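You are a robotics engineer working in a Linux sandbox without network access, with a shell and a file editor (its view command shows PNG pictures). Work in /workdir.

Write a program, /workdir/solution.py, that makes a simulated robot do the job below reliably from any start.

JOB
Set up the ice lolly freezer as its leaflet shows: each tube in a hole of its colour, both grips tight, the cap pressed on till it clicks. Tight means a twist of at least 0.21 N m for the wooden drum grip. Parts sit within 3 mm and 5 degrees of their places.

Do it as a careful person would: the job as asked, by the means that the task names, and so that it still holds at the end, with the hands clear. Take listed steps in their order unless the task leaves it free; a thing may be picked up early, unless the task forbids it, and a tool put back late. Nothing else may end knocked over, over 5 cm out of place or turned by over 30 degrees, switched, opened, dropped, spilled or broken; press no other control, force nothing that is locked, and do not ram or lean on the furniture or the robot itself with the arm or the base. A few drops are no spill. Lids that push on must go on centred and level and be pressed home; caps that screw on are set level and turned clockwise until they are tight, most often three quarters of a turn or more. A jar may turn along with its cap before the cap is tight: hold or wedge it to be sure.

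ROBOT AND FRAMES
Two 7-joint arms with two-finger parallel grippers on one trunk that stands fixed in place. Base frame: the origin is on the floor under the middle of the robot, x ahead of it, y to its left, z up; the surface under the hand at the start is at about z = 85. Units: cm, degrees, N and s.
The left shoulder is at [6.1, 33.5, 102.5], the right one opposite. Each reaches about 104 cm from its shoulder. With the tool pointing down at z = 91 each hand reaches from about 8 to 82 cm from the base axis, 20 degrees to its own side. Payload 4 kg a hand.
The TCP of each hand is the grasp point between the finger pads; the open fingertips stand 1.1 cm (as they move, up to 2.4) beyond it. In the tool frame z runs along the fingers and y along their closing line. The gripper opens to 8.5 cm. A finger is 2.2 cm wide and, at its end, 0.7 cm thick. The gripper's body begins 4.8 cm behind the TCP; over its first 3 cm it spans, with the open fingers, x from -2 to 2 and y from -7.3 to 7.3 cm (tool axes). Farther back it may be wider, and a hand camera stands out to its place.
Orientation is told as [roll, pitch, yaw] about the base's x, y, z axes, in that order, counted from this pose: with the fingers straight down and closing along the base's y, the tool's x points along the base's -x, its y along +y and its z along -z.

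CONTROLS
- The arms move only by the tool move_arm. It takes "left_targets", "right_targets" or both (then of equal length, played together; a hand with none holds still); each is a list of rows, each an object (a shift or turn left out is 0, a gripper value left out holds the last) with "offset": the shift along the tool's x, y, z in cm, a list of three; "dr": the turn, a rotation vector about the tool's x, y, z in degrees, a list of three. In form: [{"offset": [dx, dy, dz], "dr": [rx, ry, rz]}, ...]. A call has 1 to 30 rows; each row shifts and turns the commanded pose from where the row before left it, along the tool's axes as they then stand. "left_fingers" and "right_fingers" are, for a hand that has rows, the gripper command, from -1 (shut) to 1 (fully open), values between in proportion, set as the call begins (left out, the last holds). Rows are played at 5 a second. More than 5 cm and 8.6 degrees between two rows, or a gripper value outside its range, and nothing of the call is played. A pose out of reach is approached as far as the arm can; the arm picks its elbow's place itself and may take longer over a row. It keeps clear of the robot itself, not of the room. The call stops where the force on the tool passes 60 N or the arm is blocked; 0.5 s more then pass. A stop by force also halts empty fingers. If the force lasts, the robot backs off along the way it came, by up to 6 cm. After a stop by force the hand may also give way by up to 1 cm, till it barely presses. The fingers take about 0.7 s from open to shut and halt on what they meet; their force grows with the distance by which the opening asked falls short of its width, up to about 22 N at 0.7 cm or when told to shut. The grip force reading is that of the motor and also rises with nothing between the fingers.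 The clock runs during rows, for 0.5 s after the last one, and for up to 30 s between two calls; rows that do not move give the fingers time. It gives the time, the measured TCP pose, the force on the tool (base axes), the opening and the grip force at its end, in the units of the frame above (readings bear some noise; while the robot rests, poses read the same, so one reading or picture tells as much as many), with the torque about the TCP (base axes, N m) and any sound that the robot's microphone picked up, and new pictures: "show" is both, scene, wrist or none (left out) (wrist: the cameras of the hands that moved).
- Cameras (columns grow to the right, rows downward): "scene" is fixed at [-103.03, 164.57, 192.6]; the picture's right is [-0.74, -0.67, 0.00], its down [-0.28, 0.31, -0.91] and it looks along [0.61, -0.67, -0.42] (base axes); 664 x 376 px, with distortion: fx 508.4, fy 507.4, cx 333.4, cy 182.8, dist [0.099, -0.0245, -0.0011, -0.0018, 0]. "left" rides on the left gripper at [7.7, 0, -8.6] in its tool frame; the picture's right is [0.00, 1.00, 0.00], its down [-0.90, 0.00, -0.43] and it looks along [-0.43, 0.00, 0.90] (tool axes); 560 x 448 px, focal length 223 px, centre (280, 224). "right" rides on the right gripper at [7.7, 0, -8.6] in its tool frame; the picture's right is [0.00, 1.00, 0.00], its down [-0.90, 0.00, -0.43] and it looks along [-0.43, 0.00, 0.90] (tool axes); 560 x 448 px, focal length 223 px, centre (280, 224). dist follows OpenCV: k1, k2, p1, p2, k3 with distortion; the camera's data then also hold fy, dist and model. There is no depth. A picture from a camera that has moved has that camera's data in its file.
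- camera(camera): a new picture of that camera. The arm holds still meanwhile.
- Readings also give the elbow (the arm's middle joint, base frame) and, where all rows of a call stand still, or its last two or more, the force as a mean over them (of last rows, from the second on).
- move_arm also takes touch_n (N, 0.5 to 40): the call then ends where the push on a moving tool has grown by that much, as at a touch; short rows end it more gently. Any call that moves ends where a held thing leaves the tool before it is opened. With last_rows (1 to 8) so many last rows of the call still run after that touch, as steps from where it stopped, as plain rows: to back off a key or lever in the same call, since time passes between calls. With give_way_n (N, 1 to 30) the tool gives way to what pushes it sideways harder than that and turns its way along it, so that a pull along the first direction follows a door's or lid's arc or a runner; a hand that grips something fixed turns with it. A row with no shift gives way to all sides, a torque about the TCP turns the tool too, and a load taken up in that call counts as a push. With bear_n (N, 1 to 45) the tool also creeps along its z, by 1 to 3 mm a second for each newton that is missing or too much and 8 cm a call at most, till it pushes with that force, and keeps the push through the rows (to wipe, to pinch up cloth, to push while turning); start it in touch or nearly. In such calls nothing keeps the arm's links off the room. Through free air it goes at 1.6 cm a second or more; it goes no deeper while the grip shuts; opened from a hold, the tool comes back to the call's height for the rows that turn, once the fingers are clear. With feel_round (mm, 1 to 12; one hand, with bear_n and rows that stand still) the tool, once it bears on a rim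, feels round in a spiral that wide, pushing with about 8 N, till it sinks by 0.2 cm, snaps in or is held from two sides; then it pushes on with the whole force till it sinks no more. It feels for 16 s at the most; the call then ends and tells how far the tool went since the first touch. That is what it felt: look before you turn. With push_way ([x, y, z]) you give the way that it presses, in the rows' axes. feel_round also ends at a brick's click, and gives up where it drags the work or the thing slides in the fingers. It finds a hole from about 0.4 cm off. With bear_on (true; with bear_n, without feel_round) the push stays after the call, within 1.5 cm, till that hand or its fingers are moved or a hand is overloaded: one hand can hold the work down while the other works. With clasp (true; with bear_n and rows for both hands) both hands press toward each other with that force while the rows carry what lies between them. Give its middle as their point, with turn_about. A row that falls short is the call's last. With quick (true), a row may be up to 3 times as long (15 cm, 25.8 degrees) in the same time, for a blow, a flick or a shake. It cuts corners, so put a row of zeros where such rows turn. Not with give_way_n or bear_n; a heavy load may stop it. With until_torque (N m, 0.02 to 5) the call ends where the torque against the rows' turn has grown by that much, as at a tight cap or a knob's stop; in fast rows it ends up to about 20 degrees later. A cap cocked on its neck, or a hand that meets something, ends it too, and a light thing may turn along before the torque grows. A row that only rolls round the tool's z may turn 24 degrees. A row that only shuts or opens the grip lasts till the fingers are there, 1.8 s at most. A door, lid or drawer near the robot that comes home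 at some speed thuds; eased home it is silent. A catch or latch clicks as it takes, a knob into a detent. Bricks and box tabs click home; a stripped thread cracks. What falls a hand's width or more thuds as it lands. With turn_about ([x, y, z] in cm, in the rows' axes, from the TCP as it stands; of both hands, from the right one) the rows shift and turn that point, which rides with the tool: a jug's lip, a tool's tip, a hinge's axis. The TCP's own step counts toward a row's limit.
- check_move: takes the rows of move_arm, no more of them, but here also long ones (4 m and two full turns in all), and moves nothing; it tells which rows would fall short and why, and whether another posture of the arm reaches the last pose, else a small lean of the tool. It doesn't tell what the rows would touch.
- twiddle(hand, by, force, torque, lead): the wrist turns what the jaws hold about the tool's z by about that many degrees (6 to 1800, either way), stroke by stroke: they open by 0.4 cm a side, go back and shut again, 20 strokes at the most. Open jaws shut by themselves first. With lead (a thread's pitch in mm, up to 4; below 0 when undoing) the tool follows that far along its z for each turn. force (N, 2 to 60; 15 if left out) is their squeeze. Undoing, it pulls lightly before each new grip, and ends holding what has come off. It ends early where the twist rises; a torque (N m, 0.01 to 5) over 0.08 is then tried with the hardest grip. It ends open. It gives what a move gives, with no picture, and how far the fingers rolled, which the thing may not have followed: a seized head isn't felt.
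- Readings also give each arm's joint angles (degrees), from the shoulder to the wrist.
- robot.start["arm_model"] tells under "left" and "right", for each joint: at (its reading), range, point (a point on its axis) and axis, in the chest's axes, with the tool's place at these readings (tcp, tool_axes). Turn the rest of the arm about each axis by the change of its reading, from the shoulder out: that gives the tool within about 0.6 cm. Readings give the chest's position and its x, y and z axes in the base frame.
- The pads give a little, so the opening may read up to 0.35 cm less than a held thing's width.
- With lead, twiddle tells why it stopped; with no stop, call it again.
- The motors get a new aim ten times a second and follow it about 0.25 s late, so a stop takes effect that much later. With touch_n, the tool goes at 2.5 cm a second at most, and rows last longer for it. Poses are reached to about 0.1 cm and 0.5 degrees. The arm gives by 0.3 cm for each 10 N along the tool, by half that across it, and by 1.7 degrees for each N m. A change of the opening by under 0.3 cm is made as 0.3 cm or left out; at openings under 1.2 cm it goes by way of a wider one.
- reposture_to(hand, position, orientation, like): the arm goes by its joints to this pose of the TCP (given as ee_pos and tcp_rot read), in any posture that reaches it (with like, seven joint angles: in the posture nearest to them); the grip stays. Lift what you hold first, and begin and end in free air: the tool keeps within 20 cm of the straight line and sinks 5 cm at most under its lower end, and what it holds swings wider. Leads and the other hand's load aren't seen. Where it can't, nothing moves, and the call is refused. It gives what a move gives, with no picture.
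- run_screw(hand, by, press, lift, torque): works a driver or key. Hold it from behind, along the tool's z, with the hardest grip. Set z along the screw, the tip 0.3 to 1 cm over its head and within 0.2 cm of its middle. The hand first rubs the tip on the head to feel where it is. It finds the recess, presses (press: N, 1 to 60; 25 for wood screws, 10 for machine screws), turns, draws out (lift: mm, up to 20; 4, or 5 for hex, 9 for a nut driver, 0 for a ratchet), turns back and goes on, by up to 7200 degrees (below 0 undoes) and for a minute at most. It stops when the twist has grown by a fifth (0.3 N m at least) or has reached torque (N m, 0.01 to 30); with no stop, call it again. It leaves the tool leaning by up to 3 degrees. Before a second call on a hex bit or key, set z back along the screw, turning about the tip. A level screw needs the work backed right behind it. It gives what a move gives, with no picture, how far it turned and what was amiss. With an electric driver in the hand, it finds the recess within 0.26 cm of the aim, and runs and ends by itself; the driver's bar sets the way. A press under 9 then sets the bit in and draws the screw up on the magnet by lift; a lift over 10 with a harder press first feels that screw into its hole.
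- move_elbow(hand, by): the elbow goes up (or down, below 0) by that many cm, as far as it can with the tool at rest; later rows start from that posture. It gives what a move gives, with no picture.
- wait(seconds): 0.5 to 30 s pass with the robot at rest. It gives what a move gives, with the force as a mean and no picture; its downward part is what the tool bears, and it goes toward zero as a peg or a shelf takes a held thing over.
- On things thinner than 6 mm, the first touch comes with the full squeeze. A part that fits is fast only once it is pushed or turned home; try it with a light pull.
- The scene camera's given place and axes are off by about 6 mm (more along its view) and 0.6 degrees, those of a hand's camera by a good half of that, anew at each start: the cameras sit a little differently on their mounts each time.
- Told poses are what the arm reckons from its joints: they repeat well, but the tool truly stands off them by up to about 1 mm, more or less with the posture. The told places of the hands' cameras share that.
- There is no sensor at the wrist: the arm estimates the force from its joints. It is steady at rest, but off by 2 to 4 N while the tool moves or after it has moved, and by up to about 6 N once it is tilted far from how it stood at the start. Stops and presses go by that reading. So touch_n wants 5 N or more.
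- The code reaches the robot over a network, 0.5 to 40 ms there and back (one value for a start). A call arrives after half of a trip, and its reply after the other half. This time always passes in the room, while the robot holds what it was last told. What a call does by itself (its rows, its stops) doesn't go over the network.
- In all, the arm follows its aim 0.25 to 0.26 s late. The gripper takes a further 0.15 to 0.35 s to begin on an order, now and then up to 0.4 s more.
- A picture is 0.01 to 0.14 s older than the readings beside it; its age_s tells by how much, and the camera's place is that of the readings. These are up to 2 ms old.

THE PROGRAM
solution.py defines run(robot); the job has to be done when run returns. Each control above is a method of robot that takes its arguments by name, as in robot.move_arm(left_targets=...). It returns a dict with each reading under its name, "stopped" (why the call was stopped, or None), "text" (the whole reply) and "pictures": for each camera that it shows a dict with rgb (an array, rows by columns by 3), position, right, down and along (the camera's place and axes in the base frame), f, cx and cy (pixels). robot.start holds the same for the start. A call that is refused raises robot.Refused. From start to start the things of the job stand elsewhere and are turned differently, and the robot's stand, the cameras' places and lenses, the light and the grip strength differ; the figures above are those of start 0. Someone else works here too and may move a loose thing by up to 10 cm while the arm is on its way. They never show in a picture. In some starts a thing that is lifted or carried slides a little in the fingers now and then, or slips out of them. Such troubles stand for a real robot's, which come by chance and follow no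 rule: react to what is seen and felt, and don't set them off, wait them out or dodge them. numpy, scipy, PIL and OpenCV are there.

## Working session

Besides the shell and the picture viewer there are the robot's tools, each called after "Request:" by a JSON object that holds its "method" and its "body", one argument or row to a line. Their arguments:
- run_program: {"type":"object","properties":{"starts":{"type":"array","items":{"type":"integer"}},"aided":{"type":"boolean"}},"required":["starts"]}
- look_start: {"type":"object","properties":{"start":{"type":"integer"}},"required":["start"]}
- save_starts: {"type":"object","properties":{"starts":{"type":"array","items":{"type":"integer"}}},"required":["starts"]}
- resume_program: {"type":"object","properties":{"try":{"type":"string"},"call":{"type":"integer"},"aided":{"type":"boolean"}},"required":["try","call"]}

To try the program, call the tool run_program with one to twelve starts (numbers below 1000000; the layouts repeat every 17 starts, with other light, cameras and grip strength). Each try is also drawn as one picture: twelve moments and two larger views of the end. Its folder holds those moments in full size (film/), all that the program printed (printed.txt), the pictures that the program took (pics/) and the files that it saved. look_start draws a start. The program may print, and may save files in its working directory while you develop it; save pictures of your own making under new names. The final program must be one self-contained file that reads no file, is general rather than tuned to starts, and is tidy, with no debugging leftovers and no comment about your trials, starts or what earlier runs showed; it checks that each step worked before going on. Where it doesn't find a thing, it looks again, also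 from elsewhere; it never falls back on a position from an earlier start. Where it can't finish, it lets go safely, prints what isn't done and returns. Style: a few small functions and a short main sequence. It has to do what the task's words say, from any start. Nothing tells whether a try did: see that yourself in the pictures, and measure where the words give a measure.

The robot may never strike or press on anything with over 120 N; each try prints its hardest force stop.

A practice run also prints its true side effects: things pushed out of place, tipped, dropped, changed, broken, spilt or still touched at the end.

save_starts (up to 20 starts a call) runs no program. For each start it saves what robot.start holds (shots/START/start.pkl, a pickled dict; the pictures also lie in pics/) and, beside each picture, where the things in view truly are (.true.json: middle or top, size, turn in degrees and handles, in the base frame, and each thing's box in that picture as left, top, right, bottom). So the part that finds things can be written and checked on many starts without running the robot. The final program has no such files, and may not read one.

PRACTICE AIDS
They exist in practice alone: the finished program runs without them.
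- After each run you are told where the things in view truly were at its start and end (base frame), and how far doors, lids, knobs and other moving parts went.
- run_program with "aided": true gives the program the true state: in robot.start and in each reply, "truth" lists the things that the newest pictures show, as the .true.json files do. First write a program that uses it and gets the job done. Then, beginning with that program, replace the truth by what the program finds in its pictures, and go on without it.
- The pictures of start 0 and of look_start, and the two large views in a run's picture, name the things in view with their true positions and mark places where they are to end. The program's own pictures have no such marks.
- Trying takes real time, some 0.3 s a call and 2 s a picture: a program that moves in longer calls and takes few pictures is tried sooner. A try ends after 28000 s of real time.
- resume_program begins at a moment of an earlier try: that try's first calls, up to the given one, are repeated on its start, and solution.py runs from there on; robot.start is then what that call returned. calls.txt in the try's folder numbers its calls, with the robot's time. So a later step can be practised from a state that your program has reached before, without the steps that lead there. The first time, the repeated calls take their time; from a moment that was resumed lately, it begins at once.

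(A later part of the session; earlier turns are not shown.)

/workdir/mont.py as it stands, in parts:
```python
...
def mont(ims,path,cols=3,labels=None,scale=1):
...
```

```bash
cd /workdir; cat src/f_job.py; cat build.sh; cat hooks.py
```

```text
# ------------------------------------------------------------------ the job

LOOSE = {GRIP: 2, BASKET: 1, CAP: 1, CUP: 1, **dict.fromkeys(TUBES, 4)}


class Bench:
    """The two arms and all that is known to stand in their reach."""

    def __init__(self, robot):
        self.things, self.placed, self.refuted = [Thing(TABLE, np.eye(4), 1)], [], []
        self.left, self.right = self.arms = [Arm(robot, side, self.things) for side in ('left', 'right')]
        self.left.other, self.right.other = self.right, self.left
        self.faults = (Trouble, robot.Refused, ValueError)
        self.surveys = 0
        self.mark = None          # the last feature sighted, in the plate's axes
        self.taken = []           # the things picked up, as they stood or lay

    @property
    def carrier(self):
        return next((arm for arm in self.arms if arm.held), None)

    def loose(self, kind):
        """The things of a kind that are still to be placed; of more than there can be, the surest."""
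        things = [thing for thing in self.things if thing.kind is kind and thing not in self.placed and thing.score]
        left = LOOSE.get(kind, 1) - sum(thing.kind is kind for thing in self.placed)
        return sorted(things, key=lambda thing: -thing.score)[:left]

    def take_stock(self, arm, found):
        """List what an arm has found in place of what it found before. What once proved wrong counts less."""
        self.refuted += [thing for thing in self.things if not thing.score]
        self.things[:] = [thing for thing in self.things
                          if thing in self.placed or thing.score and thing not in arm.found] + found
        arm.found = found
        for thing in found:
            thing.score *= 0.6 ** sum(old.kind is thing.kind and overlap(thing, old) for old in self.refuted)
            if thing.kind is RACK:
                thing.pose = thing.pose @ turn(UP, 180 * (thing.pose[0, 0] < 0))
                thing.pose[2, 3] = RACK_TOP
        for thing, rack in product([thing for thing in found if thing.kind in LOOSE], self.things):
            if rack.kind is RACK:
                settle(thing, rack)
        self.things[:] = [thing for thing in self.things if thing.score > SURE or thing in self.placed
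                          or thing in self.loose(thing.kind)]

    def the(self, kind):
        for thing in self.things:
            if thing.kind is kind:
                return thing
        raise Trouble(f'the {kind.name} was not found')


def settle(thing, rack):
    """Set a loose thing that is near them down on the table, or on the rack's board where that is under it."""
    points = skin(thing)[:, :3]
    x, y, _, _, long, wide, _ = BOARD
    over = (abs(apply(inverse(rack.pose), points)[:, :2] - (x, y)) < (long - 0.5, wide - 0.5)).all(1)
    rise = (np.where(over, BOARD_TOP, TABLE_TOP) - points[:, 2]).max()
    thing.pose[2, 3] += rise * (rise > -2)


def track_freezer(bench, pictures, area):
    """If the freezer has been moved, move all that is on it likewise."""
    plate = bench.the(PLATE)
    for seen in find([PLATE], pictures, area, [(plate.pose[2, 3] - PLATE.lift, False)], 2)[:1]:
        seen.pose[2, 3] = plate.pose[2, 3]
        move = max(seen.pose @ turn(UP, (0, 180)) @ inverse(plate.pose), key=np.trace)
        if norm(seen.middle - plate.middle) > 0.3 or abs(move[0, 1]) > 0.02:
            for thing in bench.placed:
                thing.pose = move @ thing.pose


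def survey(bench, arm, thorough=False):
    """Look over an arm's half of the table, each time from a little elsewhere, and list what is there.

    A thorough search also takes in faint things, and things that lie on top of the rack or the plate.
    """
    bench.surveys += 1
    rows, half = ((10, 34, 58), (24, 78)) if arm is bench.left else ((10, -14, -38), (-55, 24))
    spots = [(32, y) for y in rows] + [(52, y) for y in rows[::-1]]
    arm.fingers(8.5)
    pictures = [arm.look((x, y, TABLE_TOP) + 3 * heading(137 * bench.surveys), 39) for x, y in spots]
    rests = [*product((TABLE_TOP, BOARD_TOP), (False, True))] + thorough * [(RACK_TOP, True), (PLATE_TOP, True)]
    found = find(LOOSE, pictures, [(10, half[0]), (68, half[1])], rests, least=LIKELY if thorough else SURE)
    area = (15, min(rows) - 15), (65, max(rows) + 15)
    if arm is bench.left and bench.placed:
        track_freezer(bench, pictures, area)
    else:
        for kind in (DRUM, PLATE) if arm is bench.left else (RACK,):
            found += find([kind], pictures, area, [(BOARD_TOP, False)], 2)[:1]
    bench.take_stock(arm, found)


def calibrate(arm, plate):
    """Find how the arm's camera truly sits, from views of the plate's rings from all round and from aside."""
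    out = arm.bearing(plate.middle)
    aside = 20 * np.sign(48 - norm((plate.middle - arm.shoulder)[:2])) * heading(out)
    views = [(0, 30, 0, 0), (0, 24, 0.4 * heading(out + 150), 55), (0, 26, 0.4 * heading(out + 90), 110),
             (0, 24, 0.4 * heading(out - 90), 110), (aside, 30, 0, 90), (0, 26, 0.4 * heading(out - 150), -55),
             (0, 26, 0.4 * heading(out - 90), -110), (0, 24, 0.4 * heading(out + 90), -110), (aside, 30, 0, -90)]
    pictures, seen = [], plate
    for offset, distance, lean, facing in views:
        pictures.append(arm.look(plate.middle + offset, distance, lean, out + facing))
        seen = fit(seen, pictures, STANDING + MOUNT, reaches=FROM_AFAR)
    if min(support(seen, [picture]) for picture in pictures) < SURE:
        arm.mount[:] = np.eye(4)
        raise Trouble('the views of the plate do not agree')
    return fit(seen, pictures, STANDING + MOUNT)


def measure_drum(bench):
    drum = bench.the(DRUM)
    drum.pose[2, 3] = BOARD_TOP + DRUM.lift
    out = bench.left.bearing(drum.middle)
    pictures = [bench.left.look(drum.middle, 27, facing=out + facing) for facing in (0, 90, 180, -90)]
    seen = fit(drum, pictures, (1, 1, 0.03, 0, 0, 0.1), reaches=FROM_AFAR)
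    if seen.score < 1.5 * SURE:
        raise Trouble('the drum is not where it was')
    drum.pose = seen.pose @ turn(UP, 180 * (seen.pose[1, 0] > 0))       # with its x axis to the right
    return drum


def sight(bench, kind, places, distance):
    """Look straight down at places in the plate's axes till a feature shows at one, and mark just where."""
    plate = bench.the(PLATE)
    for place in places:
        target = (plate.pose @ pose(place))[:3, 3]
        picture = bench.left.look(target, distance, facing=angle_about(UP, X, target - plate.middle + 1e-3 * X))
        base = close_up(plate, picture)
        seen = fit(Thing(kind, base.pose @ pose(place)), [picture], (0.1, 0.1, 0, 0, 0, 0), reaches=(0.1, 0.1, 0, 0))
        if seen.score > FAINT:
            bench.mark = (inverse(base.pose) @ seen.pose)[:3, 3]
            return
    raise Trouble(f'the {kind.name} does not show')


def apart(place, things):
    return min((norm((place - thing.middle)[:2]) for thing in things), default=np.inf)


def free_holes(bench, kind):
    seats = [Seat(kind, bench.the(RACK), pose(hole - RACK.lift * UP), RACK.lift) for hole in RACK_HOLES]
    return [seat for seat in seats if apart(seat.pose[:3, 3], bench.things[1:]) > 2]


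def make_room(bench, things):
    """Stand the tube that is most in the way of the things in a free hole of the rack, farther off."""
    tubes = [thing for kind in TUBES for thing in bench.loose(kind) if thing not in things and not thing.lying]
    for tube in sorted(tubes, key=lambda tube: apart(tube.middle, things))[:1]:
        for seat in sorted(free_holes(bench, tube.kind), key=lambda seat: -apart(seat.pose[:3, 3], things))[:1]:
            if apart(tube.middle, things) < min(11, apart(seat.pose[:3, 3], things) - 2):
                insert(in_hand(bench, [tube], seat), seat)
                tube.pose = seat.pose
                bench.things.append(tube)
                return
    raise Trouble('the next part is not in sight and in reach')


def free_places(bench, kind):
    """Seats for a kind to stand on, where things have been taken from."""
    seats = []
    for thing in bench.taken:
        x, y, _ = thing.middle
        place = pose((x, y, skin(thing)[:, 2].min() + kind.lift), np.eye(3) if thing.lying else thing.pose[:3, :3])
        if gaps(place, skin(Thing(kind, np.eye(4))), bench.things).min() > -0.4:
            seats.append(Seat(kind, Thing(TABLE, place), np.eye(4), HOVER))
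    return seats


def set_aside(bench):
    """Put the held thing down: a tube in the rack; else on a free place; else, or if held by its waist, as it lay."""
    arm, kind = bench.carrier, bench.carrier.held.kind
    choices = [] if arm.by_waist else [free_holes(bench, kind) if kind in TUBES else [], free_places(bench, kind)]
    for seats in filter(None, choices + [[Seat(kind, Thing(TABLE, bench.taken[-1].pose), np.eye(4), HOVER)]]):
        with suppress(Trouble):
            insert(arm, min(seats, key=lambda seat: seat_turn(arm, seat, Grasp(arm.held.pose, arm.opening))[0]))
        if not arm.held:
            return
    raise Trouble(f'the {kind.name} cannot be put down')


def in_hand(bench, things, seat):
    """Have one of the things held by its head, unless a hand holds one already; tell which arm has it."""
    if not bench.carrier:
        while not (choice := plan(bench.arms, things, seat)):
            make_room(bench, things)
        arm, thing, *_ = choice
        bench.taken.append(thing)
        arm.other.park()
        take(*choice)
    return hand_over(bench.carrier, seat) if bench.carrier.by_waist else bench.carrier


def seated(bench, seat, pictures):
    """Whether the pictures show the seat well filled. What they show there, well or not, is listed."""
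    kind, tilt = seat.kind, 0.03 * (seat.kind is PLATE)
    due = Thing(replace(kind, colour=None) if kind.lines else kind, seat.pose, sunk=seat.depth * (seat.place[2, 3] < 0))
    seen = fit(due, pictures, (0.3, 0.3, 0.3, tilt, tilt, 0.03))
    bench.things[:] = [thing for thing in bench.things if thing.kind is not kind or apart(due.middle, [thing]) > 1.5]
    if sorted(support(seen, [picture]) for picture in pictures)[-2] < (1.25 * SURE if kind.lines else 0.8 * LIKELY):
        return False
    seen.kind = kind
    bench.things.append(seen)
    off = seen.middle - due.middle
    if norm(off[:2]) > 0.45 or not -1.2 < off[2] < 0.45 or seen.pose[2, 2] < np.cos(np.radians(1.2)):
        return False
    if kind is not PLATE:
        seen.pose = seat.pose
    bench.placed.append(seen)
    return True


def install(bench, seat):
    """Fill a seat with a loose thing of its kind, first of all one that sits there badly."""
    due, things = Thing(seat.kind, seat.pose), bench.loose(seat.kind)
    things = [thing for thing in things if apart(due.middle, [thing]) < 1.5] or things
    for _ in range(3):
        try:
            if seated(bench, *insert(in_hand(bench, things, seat), seat)):
                return
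        except Trouble as trouble:
            print('Trouble:', trouble)
        if not (bench.carrier and bench.carrier.held.kind is seat.kind):
            break
    if not bench.carrier:
        bench.things.append(due)          # it may have landed there all the same
        top, out = due.point(seat.kind.length), bench.left.bearing(due.middle)
        if seated(bench, seat, [bench.left.look(top, 24, 0.55 * heading(out + a), out) for a in (100, 0, -100)]):
            return
    raise Trouble(f'the {seat.kind.name} is not in its place')


def first_look(bench):
    if not bench.surveys:
        survey(bench, bench.left)
    plate = bench.the(PLATE)
    plate.pose = calibrate(bench.left, plate).pose


def set_plate(bench):
    drum = measure_drum(bench)
    install(bench, Seat(PLATE, drum, pose(0.4 * UP), 1.8))
    bench.placed.append(drum)


def second_look(bench):
    calibrate(bench.right, bench.the(PLATE))
    survey(bench, bench.right)
    survey(bench, bench.left)


def set_part(bench, kind, depth, top=None):
    """Sink a part by a depth at a point in the plate's axes, or else at the mark."""
    install(bench, Seat(kind, bench.the(PLATE), pose((bench.mark if top is None else top) - depth * UP), depth))


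def tighten(bench):
    """Screw the grip that stands on its stud down till the wrist feels the torque."""
    arm, grip, grasp = bench.left, bench.placed[-1], grasps(GRIP, False)[0]
    arm.other.park()
    tools = grip.pose @ turn(UP, np.arange(0, 360, 15)) @ inverse(grasp.hold)
    tool = tools[abs(arm.posture(tools)[:, -1]).argmin()]
    arm.fly(pose(7 * UP) @ tool)
    arm.fingers(grasp.width + SLACK)
    with retreat(arm, UP, arm.aim):
        if arm.slide(tool, 0.5, touch=8):
            raise Trouble('the fingers met something on the way to the grip')
    for _ in range(6):
        if stopped := arm.call('twiddle', hand=arm.side, by=900, force=15, torque=0.3, lead=1.25):
            break
    arm.aim, arm.opening = arm.pose, arm.width
    arm.shift(8 * UP)
    if 'torque' not in (stopped or ''):
        raise Trouble('the grip does not come tight')


def press(bench):
    """Push the cap down with the fingertips till it clicks."""
    arm, cap = bench.left, bench.placed[-1]
    arm.other.park()
    grasp = Grasp(pose((0, 0, finger_tips(1.5))) @ turn(Y, 180) @ pose(-CAP.length * UP), 1.5)
    _, spin = best_turn(arm, cap, grasp, 5, [thing for thing in bench.things if thing.kind not in (CAP, BASKET)])
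    tool = cap.pose @ spin @ inverse(grasp.hold)
    arm.fly(pose(5 * UP) @ tool)
    arm.fingers(1.5)
    arm.slide(pose(0.6 * UP) @ tool)
    for force in (25, 40):
        arm.shift(-2.5 * UP, 0.1, touch=force)
        if heard := 'snap' in arm.reply['text'] or 'click' in arm.reply['text']:
            break
    arm.slide(pose(7 * UP) @ tool)
    if not heard:
        raise Trouble('the cap does not click')


STEPS = [('finding the plate', first_look), ('the plate', set_plate), ('finding the small parts', second_look),
         ('finding the left stud', sight, STUD, STUD_TOPS[1:], 16), ('the left grip', set_part, GRIP, 0.9),
         ('tightening the left grip', tighten),
         ('finding the right stud', sight, STUD, STUD_TOPS[:1], 16), ('the right grip', set_part, GRIP, 0.9),
         ('tightening the right grip', tighten),
         ('the basket', set_part, BASKET, 6.1, 2 * UP),
         ("finding the basket's neck", sight, NECK, [3.6 * UP], 16), ('the cap', set_part, CAP, 1),
         ('pressing the cap', press),
         *((f'one {tube.name}', set_part, tube, 8.4, hole)
           for tube in TUBES for hole, colour in HOLES if colour == tube.colour),
         ('finding the holder', sight, HOLDER, HOLDER_TOPS, 26), ('the cup', set_part, CUP, 2.25)]


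def persist(bench, step, *arguments):
    """Do a step, and tell whether it worked. After trouble, empty the hands, look round again and have another go."""
    for attempt in range(6):
        try:
            if bench.carrier:
                set_aside(bench)
            if attempt:
                for arm in bench.arms:
                    survey(bench, arm, thorough=attempt > 1)
            step(bench, *arguments)
            return True
        except bench.faults as trouble:
            print('Trouble:', trouble)
    return False


def stand_clear(bench):
    """Put down whatever is still held, and take both hands away from the freezer."""
    with suppress(*bench.faults):
        if bench.carrier:
            set_aside(bench)
    for arm in bench.arms:
        with suppress(*bench.faults):
            if arm.held and arm.shift(-30 * UP, 0.4, touch=6):
                let_go(arm, 12 * UP)
            arm.park()


def run(robot):
    bench = Bench(robot)
    steps = list(STEPS)
    while steps and persist(bench, *steps[0][1:]):
        steps.pop(0)
    stand_clear(bench)
    print('Not done: ' + ', '.join(name for name, *_ in steps) if steps else 'The freezer is set up.')
#!/bin/bash
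cd /workdir; cat src/*.py > solution.py; [ "$1" = final ] || cat hooks.py >> solution.py; python -m py_compile solution.py && wc -l solution.py


# ================= development hooks (not part of the final program)
import pickle as _pk, time as _tm, traceback as _tb
np.set_printoptions(precision=2, suppress=True, linewidth=200)
_log = {'pics': [], 'fits': []}; START = {}
_now = [0.0]
def _say(*a): print(f'[{_now[0]:.0f}]', *a, flush=True)
def _d(t): return f"{t.kind.name} {t.middle.round(2)} ax{t.pose[:3,2].round(2)} s{t.score:.2f}"
_call = Arm.call
def _call2(self, control, **kw):
    try:
        return _call(self, control, **kw)
    except self.robot.Refused as e:
        _say('REFUSED', e, {k: np.round(v, 1) for k, v in kw.items() if k in ('position', 'orientation', 'like')}, self.other.pose[:3, 3]); raise
    finally:
        r = self.reply; _now[0] = r['time']
        rows = kw.get(self.side + '_targets', [])
        extra = {k: v for k, v in kw.items() if k in ('touch_n', 'feel_round', 'bear_n', self.side + '_fingers')}
        notes = [l for l in r['text'].split('\n') if l.startswith(('heard', 'stopped', 'fingers rolled', 'strokes')) or 'feel' in l or 'felt' in l or 'short' in l or 'first touch' in l]
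        if rows != [{}] or extra:
            _say('   ', self.side[0], control[:6], len(rows), extra or '', self.pose[:3, 3], 'F', np.array(r[self.side + '_contact_force']), 'w', self.width, 'q', self.joints.round().astype(int), *notes)
Arm.call = _call2
_picture = Arm.picture
def _picture2(self):
    p = _picture(self); p.n = len(_log['pics']); p.tool = self.pose
    _log['pics'].append(dict(side=self.side, told=p.told, opening=p.opening, focus=p.focus, centre=p.centre, tool=self.pose, time=_now[0],
                             png=cv2.imencode('.png', np.clip(p.rgb * 255, 0, 255).astype(np.uint8))[1]))
    return p
Arm.picture = _picture2
_fit = fit; _quiet = [0]
def fit(thing, pictures, spread, *a, **k):
    out = _fit(thing, pictures, spread, *a, **k)
    if not _quiet[0]:
        _log['fits'].append(dict(kind=thing.kind.name, start=thing.pose.copy(), end=out.pose.copy(), pics=[p.n for p in pictures], mount=pictures[0].mount.copy(), score=out.score, sunk=thing.sunk, spread=spread))
        rv = Rotation.from_matrix(out.pose[:3, :3] @ thing.pose[:3, :3].T).as_rotvec(degrees=True)
        _say(f"  fit#{len(_log['fits'])-1}", _d(out), 'moved', out.middle - thing.middle, rv.round(1), 'pics', [p.n for p in pictures])
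    return out
def _wrap(name, before=None, after=None, quiet=False):
    f = globals()[name]
    def g(*a, **k):
        if before: _say(name, before(*a, **k))
        t0 = _tm.process_time(); _quiet[0] += quiet
        try: out = f(*a, **k)
        finally: _quiet[0] -= quiet
        if after: _say(name, '->', after(out, *a), f'({_tm.process_time()-t0:.1f}s)')
        return out
    globals()[name] = g
def _hold(h): return f"lean {np.degrees(np.arctan2(h[0,2],-h[2,2])):.1f} foot {h[:3,3].round(2)}"
_wrap('find', quiet=True)
_wrap('survey', after=lambda o, b, a, *k: a.side + ''.join('\n        ' + _d(t) for t in b.things if t not in b.placed))
_wrap('calibrate', after=lambda o, a, p: f"{a.mount[:3,3]} {Rotation.from_matrix(a.mount[:3,:3]).as_rotvec(degrees=True)} {_d(o)}")
_wrap('plan', after=lambda o, *a: o and f"{o[0].side} {_d(o[1])} {_hold(o[2].hold)} spin {np.degrees(np.arctan2(o[3][1,0],o[3][0,0])):.0f}")
_check = check_hold
def check_hold(arm, picture):
    before = arm.held.pose.copy(); _quiet[0] += 1; t0 = _tm.process_time()
    try: out = _check(arm, picture)
    finally: _quiet[0] -= 1
    score = support(arm.load, [picture])
    _log['fits'].append(dict(kind=arm.held.kind.name, start=arm.pose @ before, end=arm.load.pose, pics=[picture.n], mount=picture.mount.copy(), score=score, sunk=-np.inf, spread='hold'))
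    _say(f"check_hold #{len(_log['fits'])-1}", arm.held.kind.name, _hold(before), '->', _hold(arm.held.pose), f's{score:.2f} ({_tm.process_time()-t0:.1f}s)')
    return out
_wrap('lower', after=lambda o, a, g, d: f'short {o:.2f} aside {(a.pose-g)[:2,3]}')
_wrap('sight', after=lambda o, b, *a: f'{b.mark}')
_wrap('install', before=lambda b, s: '======== ' + s.kind.name, after=lambda o, b, s: _d(b.placed[-1]))
_wrap('seated', after=lambda o, *a: o)
_wrap('set_aside', before=lambda b: b.taken[-1].kind.name)
_wrap('make_room', before=lambda b, t: '')
_KINDS = {k.name: k for k in [*LOOSE, DRUM, PLATE, RACK, TABLE]}
_persist = persist; _steps = []; RESUME = None; STOP_AFTER = 999
def _save(b):
    ix = lambda ts: [b.things.index(t) for t in ts if t in b.things]
    return dict(time=_now[0], things=[(t.kind.name, t.pose.copy(), t.score, t.sunk) for t in b.things], placed=ix(b.placed), surveys=b.surveys, mark=b.mark, taken=[(t.kind.name, t.pose.copy()) for t in b.taken],
                arms=[(a.mount.copy(), a.aim.copy(), a.opening, ix(a.found)) for a in b.arms])
def persist(bench, step, *a):
    n = len(_steps)
    if RESUME and n < len(RESUME):
        if n == 0:
            c = RESUME[-1]; bench.things[:] = [Thing(_KINDS[k], p, s, u) for k, p, s, u in c['things']]
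            bench.placed[:] = [bench.things[i] for i in c['placed']]; bench.surveys = c['surveys']; bench.mark = c['mark']; bench.taken = [Thing(_KINDS[k], p) for k, p in c['taken']]; _now[0] = c['time']
            for arm, (m, aim, o, f) in zip(bench.arms, c['arms']): arm.mount[:] = m; arm.aim, arm.opening, arm.found = aim, o, [bench.things[i] for i in f]
        _steps.append(RESUME[n])
        return True
    if n >= STOP_AFTER: raise KeyboardInterrupt
    t0 = _now[0]
    out = _persist(bench, step, *a)
    _steps.append(_save(bench))
    _say('STEP', n, step.__name__, out, f'in {_now[0] - t0:.0f}')
    _pk.dump(_steps, open('steps.pkl', 'wb'))
    return out
_run = run
def run(robot):
    if RESUME: robot.start = dict(START, **{k: v for k, v in robot.start.items()})
    try: _run(robot)
    except KeyboardInterrupt: pass
    except Exception: print(_tb.format_exc()[-700:])
    _pk.dump(_log, open('log.pkl', 'wb'))
    print('\n'.join(['.' * 79] * 0) + ' ' * 3000, '\nEND', _now[0])
```

```bash
cd /workdir; ls runs/023_start81 runs/023_start81/film; ls runs/023_start81/pics | tail -30; ls runs/023_start81/pics | wc -l; ls runs/023_start85/pics | wc -l; cat ed.py; cat mont.py; cat resume.py
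```

```text
runs/023_start81:
calls.txt
film
film.png
pics
printed.txt
solution.py

runs/023_start81/film:
00_0s.png
01_36s.png
02_93s.png
03_136s.png
04_192s.png
05_310s.png
06_622s.png
07_911s.png
08_1197s.png
09_1416s.png
10_1685s.png
11_1963s.png
808_left.json
808_left.png
816_right.json
816_right.png
819_right.json
819_right.png
822_right.json
822_right.png
826_right.json
826_right.png
830_right.json
830_right.png
834_right.json
834_right.png
840_left.json
840_left.png
843_left.json
843_left.png
851_left.json
851_left.png
861_left.json
861_left.png
870_left.json
870_left.png
881_left.json
881_left.png
889_left.json
889_left.png
892_left.json
892_left.png
356
298
def sub(f,a,b):
    f='/workdir/'+(f if '.' in f else __import__('glob').glob(f'/workdir/src/{f}_*.py')[0][9:])
    s=open(f).read(); assert s.count(a)==1,(f,a,s.count(a)); open(f,'w').write(s.replace(a,b))
def between(f,a,b,new):
    f='/workdir/'+(f if '.' in f else __import__('glob').glob(f'/workdir/src/{f}_*.py')[0][9:])
    s=open(f).read(); i=s.index(a); j=s.index(b,i+1) if b else len(s); open(f,'w').write(s[:i]+new+s[j:])
import cv2,numpy as np
def mont(ims,path,cols=3,labels=None,scale=1):
    ims=[cv2.resize(np.ascontiguousarray(i),None,fx=scale,fy=scale,interpolation=cv2.INTER_CUBIC if scale>1 else cv2.INTER_AREA) for i in ims]
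    h=max(i.shape[0] for i in ims); w=max(i.shape[1] for i in ims)
    rows=(len(ims)+cols-1)//cols
    out=np.zeros((rows*h,cols*w,3),np.uint8)
    for k,i in enumerate(ims):
        if i.ndim==2: i=np.dstack([i]*3)
        out[k//cols*h:k//cols*h+i.shape[0],k%cols*w:k%cols*w+i.shape[1]]=i
        if labels: cv2.putText(out,str(labels[k]),(k%cols*w+3,k//cols*h+14),0,0.5,(255,0,255),1)
    cv2.imwrite(path,out[...,::-1])
"""python resume.py RUN STEP [STOP]: build a solution.py that goes on after that step of the run"""
import sys,pickle,base64,subprocess,zlib
run,k=sys.argv[1],int(sys.argv[2])
steps=pickle.load(open(f'runs/{run}/steps.pkl','rb'))[:k+1]
steps=[dict(result=s['result']) for s in steps[:-1]]+steps[-1:] if 0 else steps
st=pickle.load(open(f"shots/{int(run.split('start')[1])%17}/start.pkl",'rb'))
start={k:st[k] for k in ('arm_model','chest position','chest axes')}
subprocess.run('./build.sh')
with open('solution.py','a') as f:
    f.write(f"import base64, zlib\nRESUME, START = _pk.loads(zlib.decompress(base64.b64decode({base64.b64encode(zlib.compress(pickle.dumps((steps,start))))!r})))\n")
    if len(sys.argv)>3: f.write(f"STOP_AFTER = {sys.argv[3]}\n")
t=steps[-1]['time']
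print('time',t,[l.strip() for l in open(f'runs/{run}/calls.txt') if l[0].isdigit() and abs(float(l.split()[1])-t)<0.06])
```

```bash
cd /workdir; ls runs/023_start81/pics/*.png | sed 's/.*\///' | sort -n | tr '\n' ' '; echo; head -30 runs/023_start81/calls.txt; grep -n -i "thud\|heard" runs/023_start81/calls.txt | head; ls runs/023_start85/pics/*.png | sed 's/.*\///' | sort -n | tr '\n' ' '
```

```text
000_left.png 000_right.png 000_scene.png 009_left.png 012_left.png 017_left.png 022_left.png 026_left.png 029_left.png 034_left.png 037_left.png 041_left.png 046_left.png 049_left.png 053_left.png 058_left.png 062_left.png 066_left.png 070_left.png 073_left.png 078_left.png 083_left.png 089_left.png 092_left.png 101_left.png 110_left.png 114_left.png 120_right.png 123_right.png 126_right.png 131_right.png 134_right.png 137_right.png 142_right.png 146_right.png 150_right.png 154_right.png 157_right.png 160_right.png 165_right.png 168_right.png 171_right.png 177_left.png 182_left.png 185_left.png 189_left.png 194_left.png 198_left.png 202_left.png 208_right.png 211_right.png 218_right.png 223_left.png 227_left.png 236_left.png 244_left.png 247_left.png 260_left.png 266_right.png 269_right.png 276_right.png 280_left.png 283_left.png 291_left.png 299_left.png 302_left.png 316_left.png 319_left.png 329_left.png 338_left.png 341_left.png 344_left.png 350_left.png 353_left.png 364_left.png 367_left.png 370_left.png 375_left.png 378_left.png 382_left.png 386_left.png 389_left.png 392_left.png 399_right.png 402_right.png 405_right.png 409_right.png 413_right.png 416_right.png 422_left.png 425_left.png 433_left.png 443_left.png 452_left.png 464_left.png 472_left.png 475_left.png 480_left.png 484_left.png 487_left.png 491_left.png 494_left.png 498_left.png 504_right.png 507_right.png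 510_right.png 515_right.png 518_right.png 521_right.png 526_left.png 529_left.png 538_left.png 546_left.png 554_left.png 565_left.png 573_left.png 576_left.png 581_left.png 584_left.png 587_left.png 591_left.png 595_left.png 599_left.png 605_right.png 608_right.png 611_right.png 615_right.png 619_right.png 622_right.png 628_left.png 632_left.png 641_left.png 649_left.png 658_left.png 661_left.png 671_left.png 679_left.png 682_left.png 687_left.png 690_left.png 693_left.png 697_left.png 701_left.png 704_left.png 711_right.png 714_right.png 717_right.png 721_right.png 725_right.png 729_right.png 736_left.png 739_left.png 748_left.png 756_left.png 764_left.png 775_left.png 783_left.png 786_left.png 792_left.png 795_left.png 798_left.png 802_left.png 805_left.png 808_left.png 816_right.png 819_right.png 822_right.png 826_right.png 830_right.png 834_right.png 840_left.png 843_left.png 851_left.png 861_left.png 870_left.png 881_left.png 889_left.png 892_left.png 
1 1.2 s move_arm
2 6.3 s reposture_to
3 11.8 s move_arm
4 17.2 s move_arm
5 17.9 s move_arm
6 18.0 s camera
7 20.2 s move_arm
8 20.9 s move_arm
9 20.9 s camera
10 22.2 s move_elbow
11 24.6 s move_arm
12 25.3 s move_arm
13 25.4 s camera
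14 30.1 s reposture_to
15 32.6 s move_arm
16 34.1 s move_arm
17 34.1 s camera
18 36.2 s move_arm
19 37.0 s move_arm
20 37.0 s camera
21 39.8 s move_arm
22 41.2 s move_arm
23 41.3 s camera
24 68.0 s move_arm
25 68.7 s move_arm
26 68.7 s camera
27 71.9 s move_arm
28 72.7 s move_arm
29 72.7 s camera
30 75.1 s move_arm
000_left.png 000_right.png 000_scene.png 008_left.png 011_left.png 016_left.png 021_left.png 025_left.png 028_left.png 032_left.png 035_left.png 040_left.png 044_left.png 049_left.png 054_left.png 057_left.png 062_left.png 066_left.png 069_left.png 073_left.png 079_left.png 084_left.png 089_left.png 092_left.png 102_left.png 111_left.png 114_left.png 120_right.png 124_right.png 127_right.png 131_right.png 135_right.png 138_right.png 142_right.png 146_right.png 149_right.png 153_right.png 157_right.png 160_right.png 164_right.png 169_right.png 172_right.png 179_left.png 183_left.png 187_left.png 191_left.png 195_left.png 200_left.png 204_left.png 209_left.png 212_left.png 219_left.png 226_left.png 229_left.png 241_left.png 248_right.png 251_right.png 258_right.png 262_left.png 265_left.png 274_left.png 281_left.png 284_left.png 298_left.png 301_left.png 312_left.png 316_left.png 319_left.png 324_left.png 327_left.png 331_left.png 335_left.png 339_left.png 343_left.png 349_right.png 352_right.png 355_right.png 360_right.png 364_right.png 368_right.png 373_left.png 377_left.png 380_left.png 385_left.png 388_left.png 392_left.png 396_left.png 399_left.png 402_left.png 410_right.png 413_right.png 416_right.png 420_right.png 424_right.png 427_right.png 433_right.png 436_right.png 445_left.png 449_left.png 452_left.png 457_left.png 460_left.png 464_left.png 468_left.png 473_left.png 477_left.png 484_right.png 487_right.png 491_right.png 495_right.png 499_right.png 502_right.png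 506_right.png 513_left.png 516_left.png 519_left.png 524_left.png 528_left.png 531_left.png 535_left.png 539_left.png 543_left.png 550_right.png 553_right.png 556_right.png 560_right.png 564_right.png 568_right.png 574_right.png 577_right.png 584_left.png 587_left.png 590_left.png 595_left.png 599_left.png 602_left.png 606_left.png 610_left.png 613_left.png 620_right.png 624_right.png 628_right.png 632_right.png 636_right.png 640_right.png 648_left.png 654_left.png 658_left.png 661_left.png 
```

View /workdir/runs/023_start81/film.png

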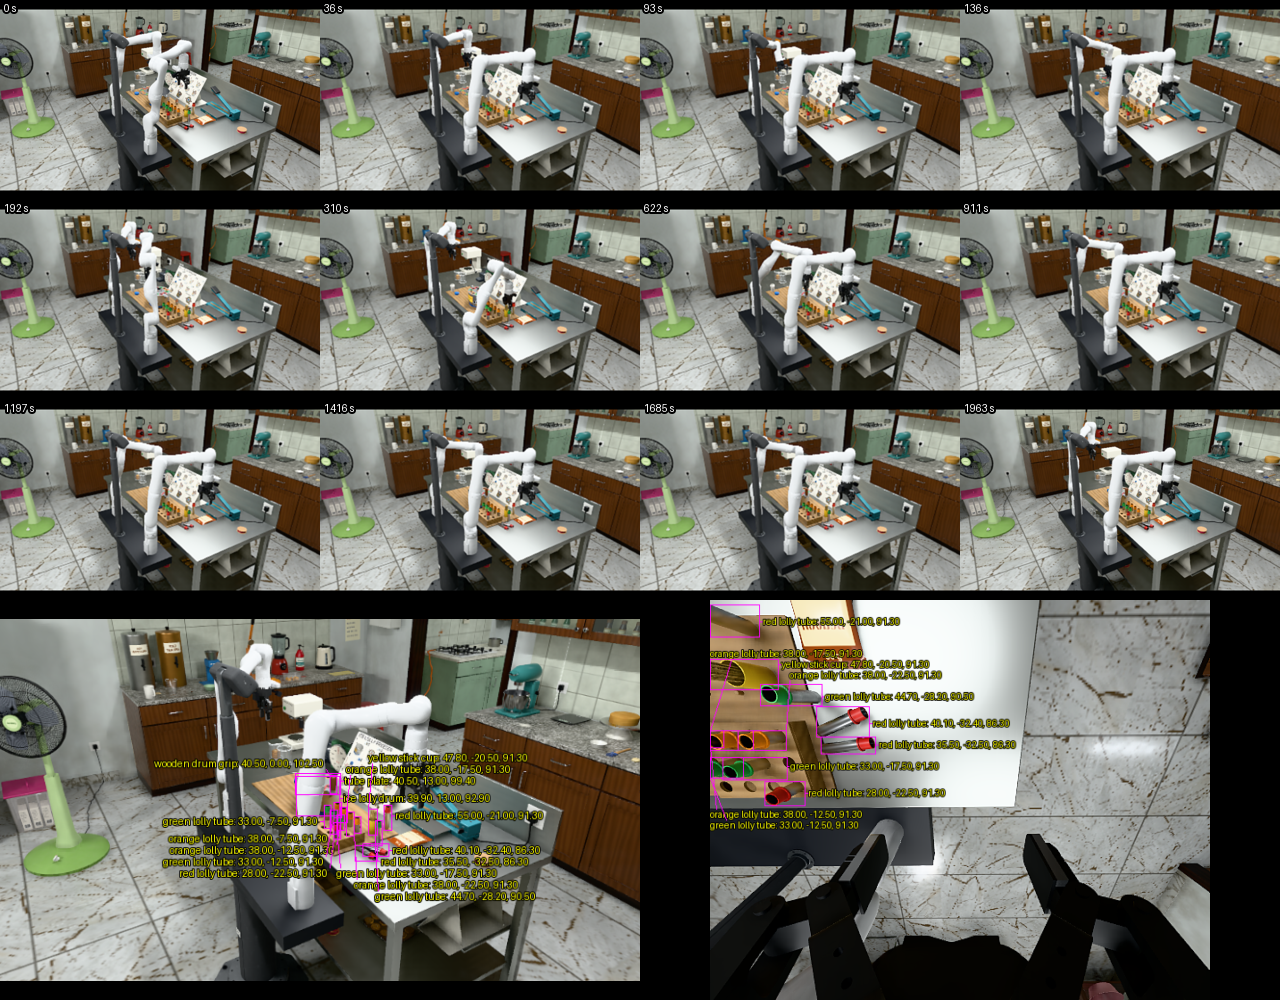

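```bash
cd /workdir; cat > mm.py <<'E'
"""python mm.py RUN out cols scale [x0 y0 x1 y1] -- n1 n2 ..."""
import sys,glob,cv2,numpy as np
from mont import mont
i=sys.argv.index('--'); a=sys.argv[1:i]; ns=sys.argv[i+1:]
run,out,cols,scale=a[0],a[1],int(a[2]),float(a[3]); box=list(map(int,a[4:8])) or [0,0,560,448]
ims=[cv2.imread(glob.glob(f'runs/{run}/pics/{int(n):03d}_*.png')[0])[box[1]:box[3],box[0]:box[2],::-1] for n in ns]
mont(ims,out,cols,ns,scale)
E
python mm.py 023_start81 v/a.png 3 0.9 60 0 500 400 -- 344 350 353 364 367 370 422 425 433; python mm.py 023_start85 v/b.png 3 0.9 60 0 500 400 -- 298 301 312 316 319 324 327 331 335
```

```text
(no output)
```

View /workdir/v/a.png

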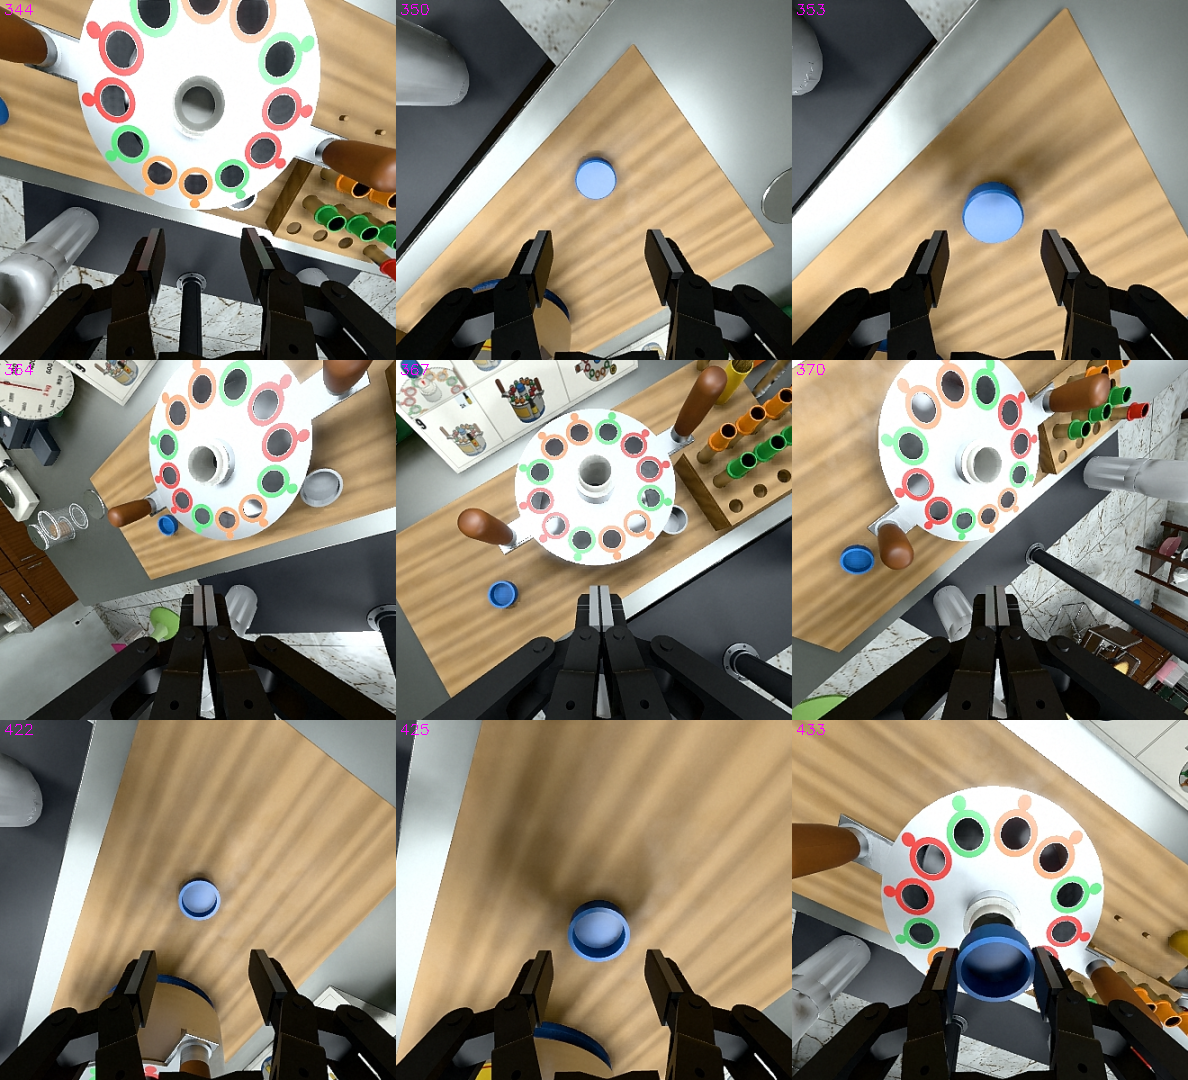

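View /workdir/v/b.png

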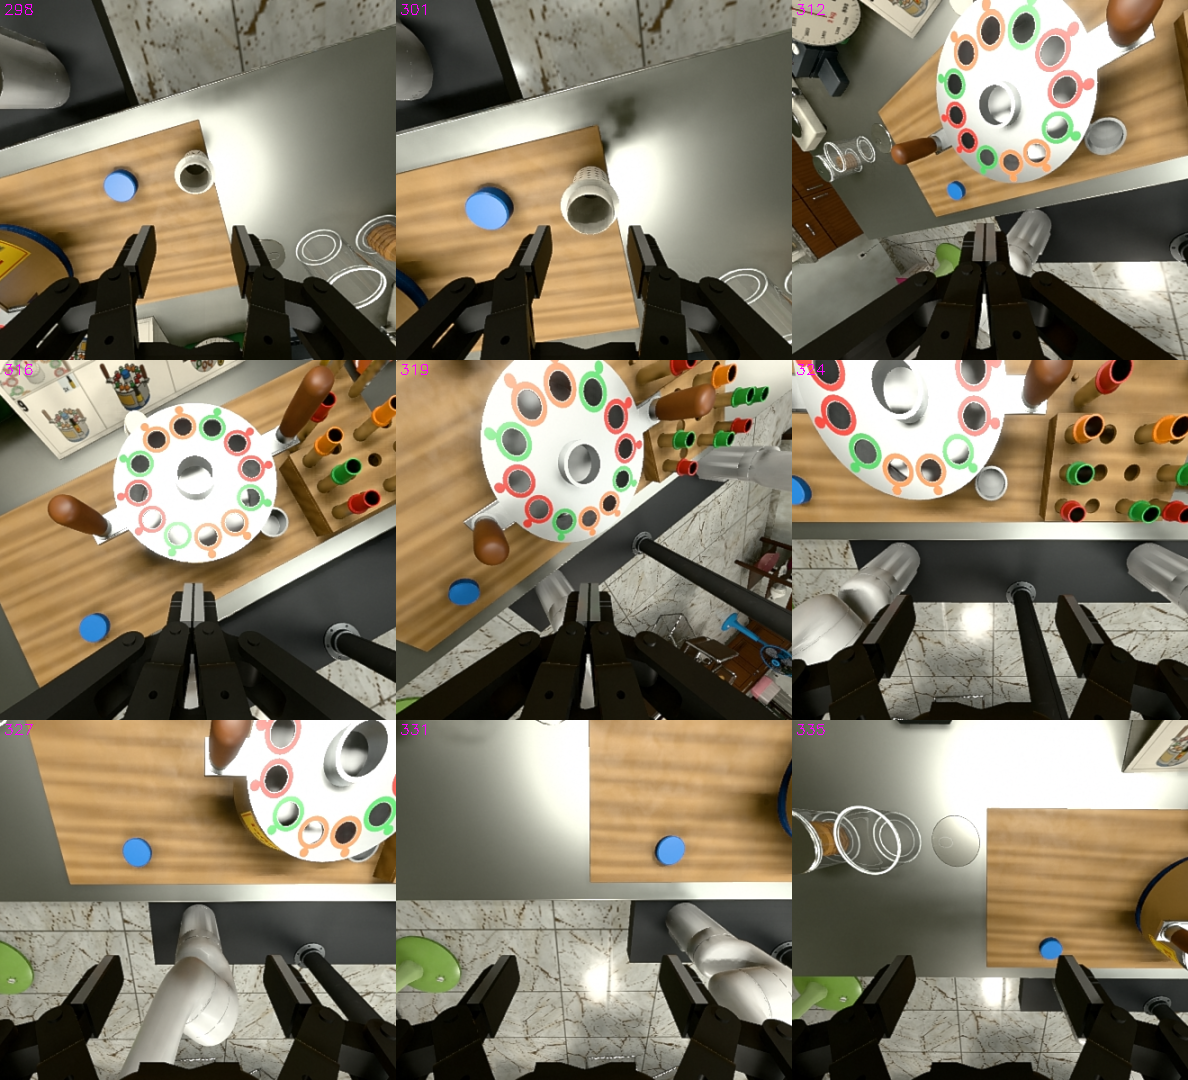

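```bash
cd /workdir; python mm.py 023_start85 v/b.png 3 0.8 -- 339 343 396 399 433 436 506 574 577;  sed -n 300,312p runs/023_start85/calls.txt
```

```text
300 715.5 s move_arm
301 716.2 s move_arm
302 716.2 s camera
303 719.0 s move_arm
304 720.5 s move_arm
305 720.5 s camera
306 739.9 s move_arm
307 743.2 s move_arm
308 744.0 s move_elbow
309 749.5 s move_arm
310 751.0 s move_arm
311 751.0 s camera
312 753.2 s move_arm
```

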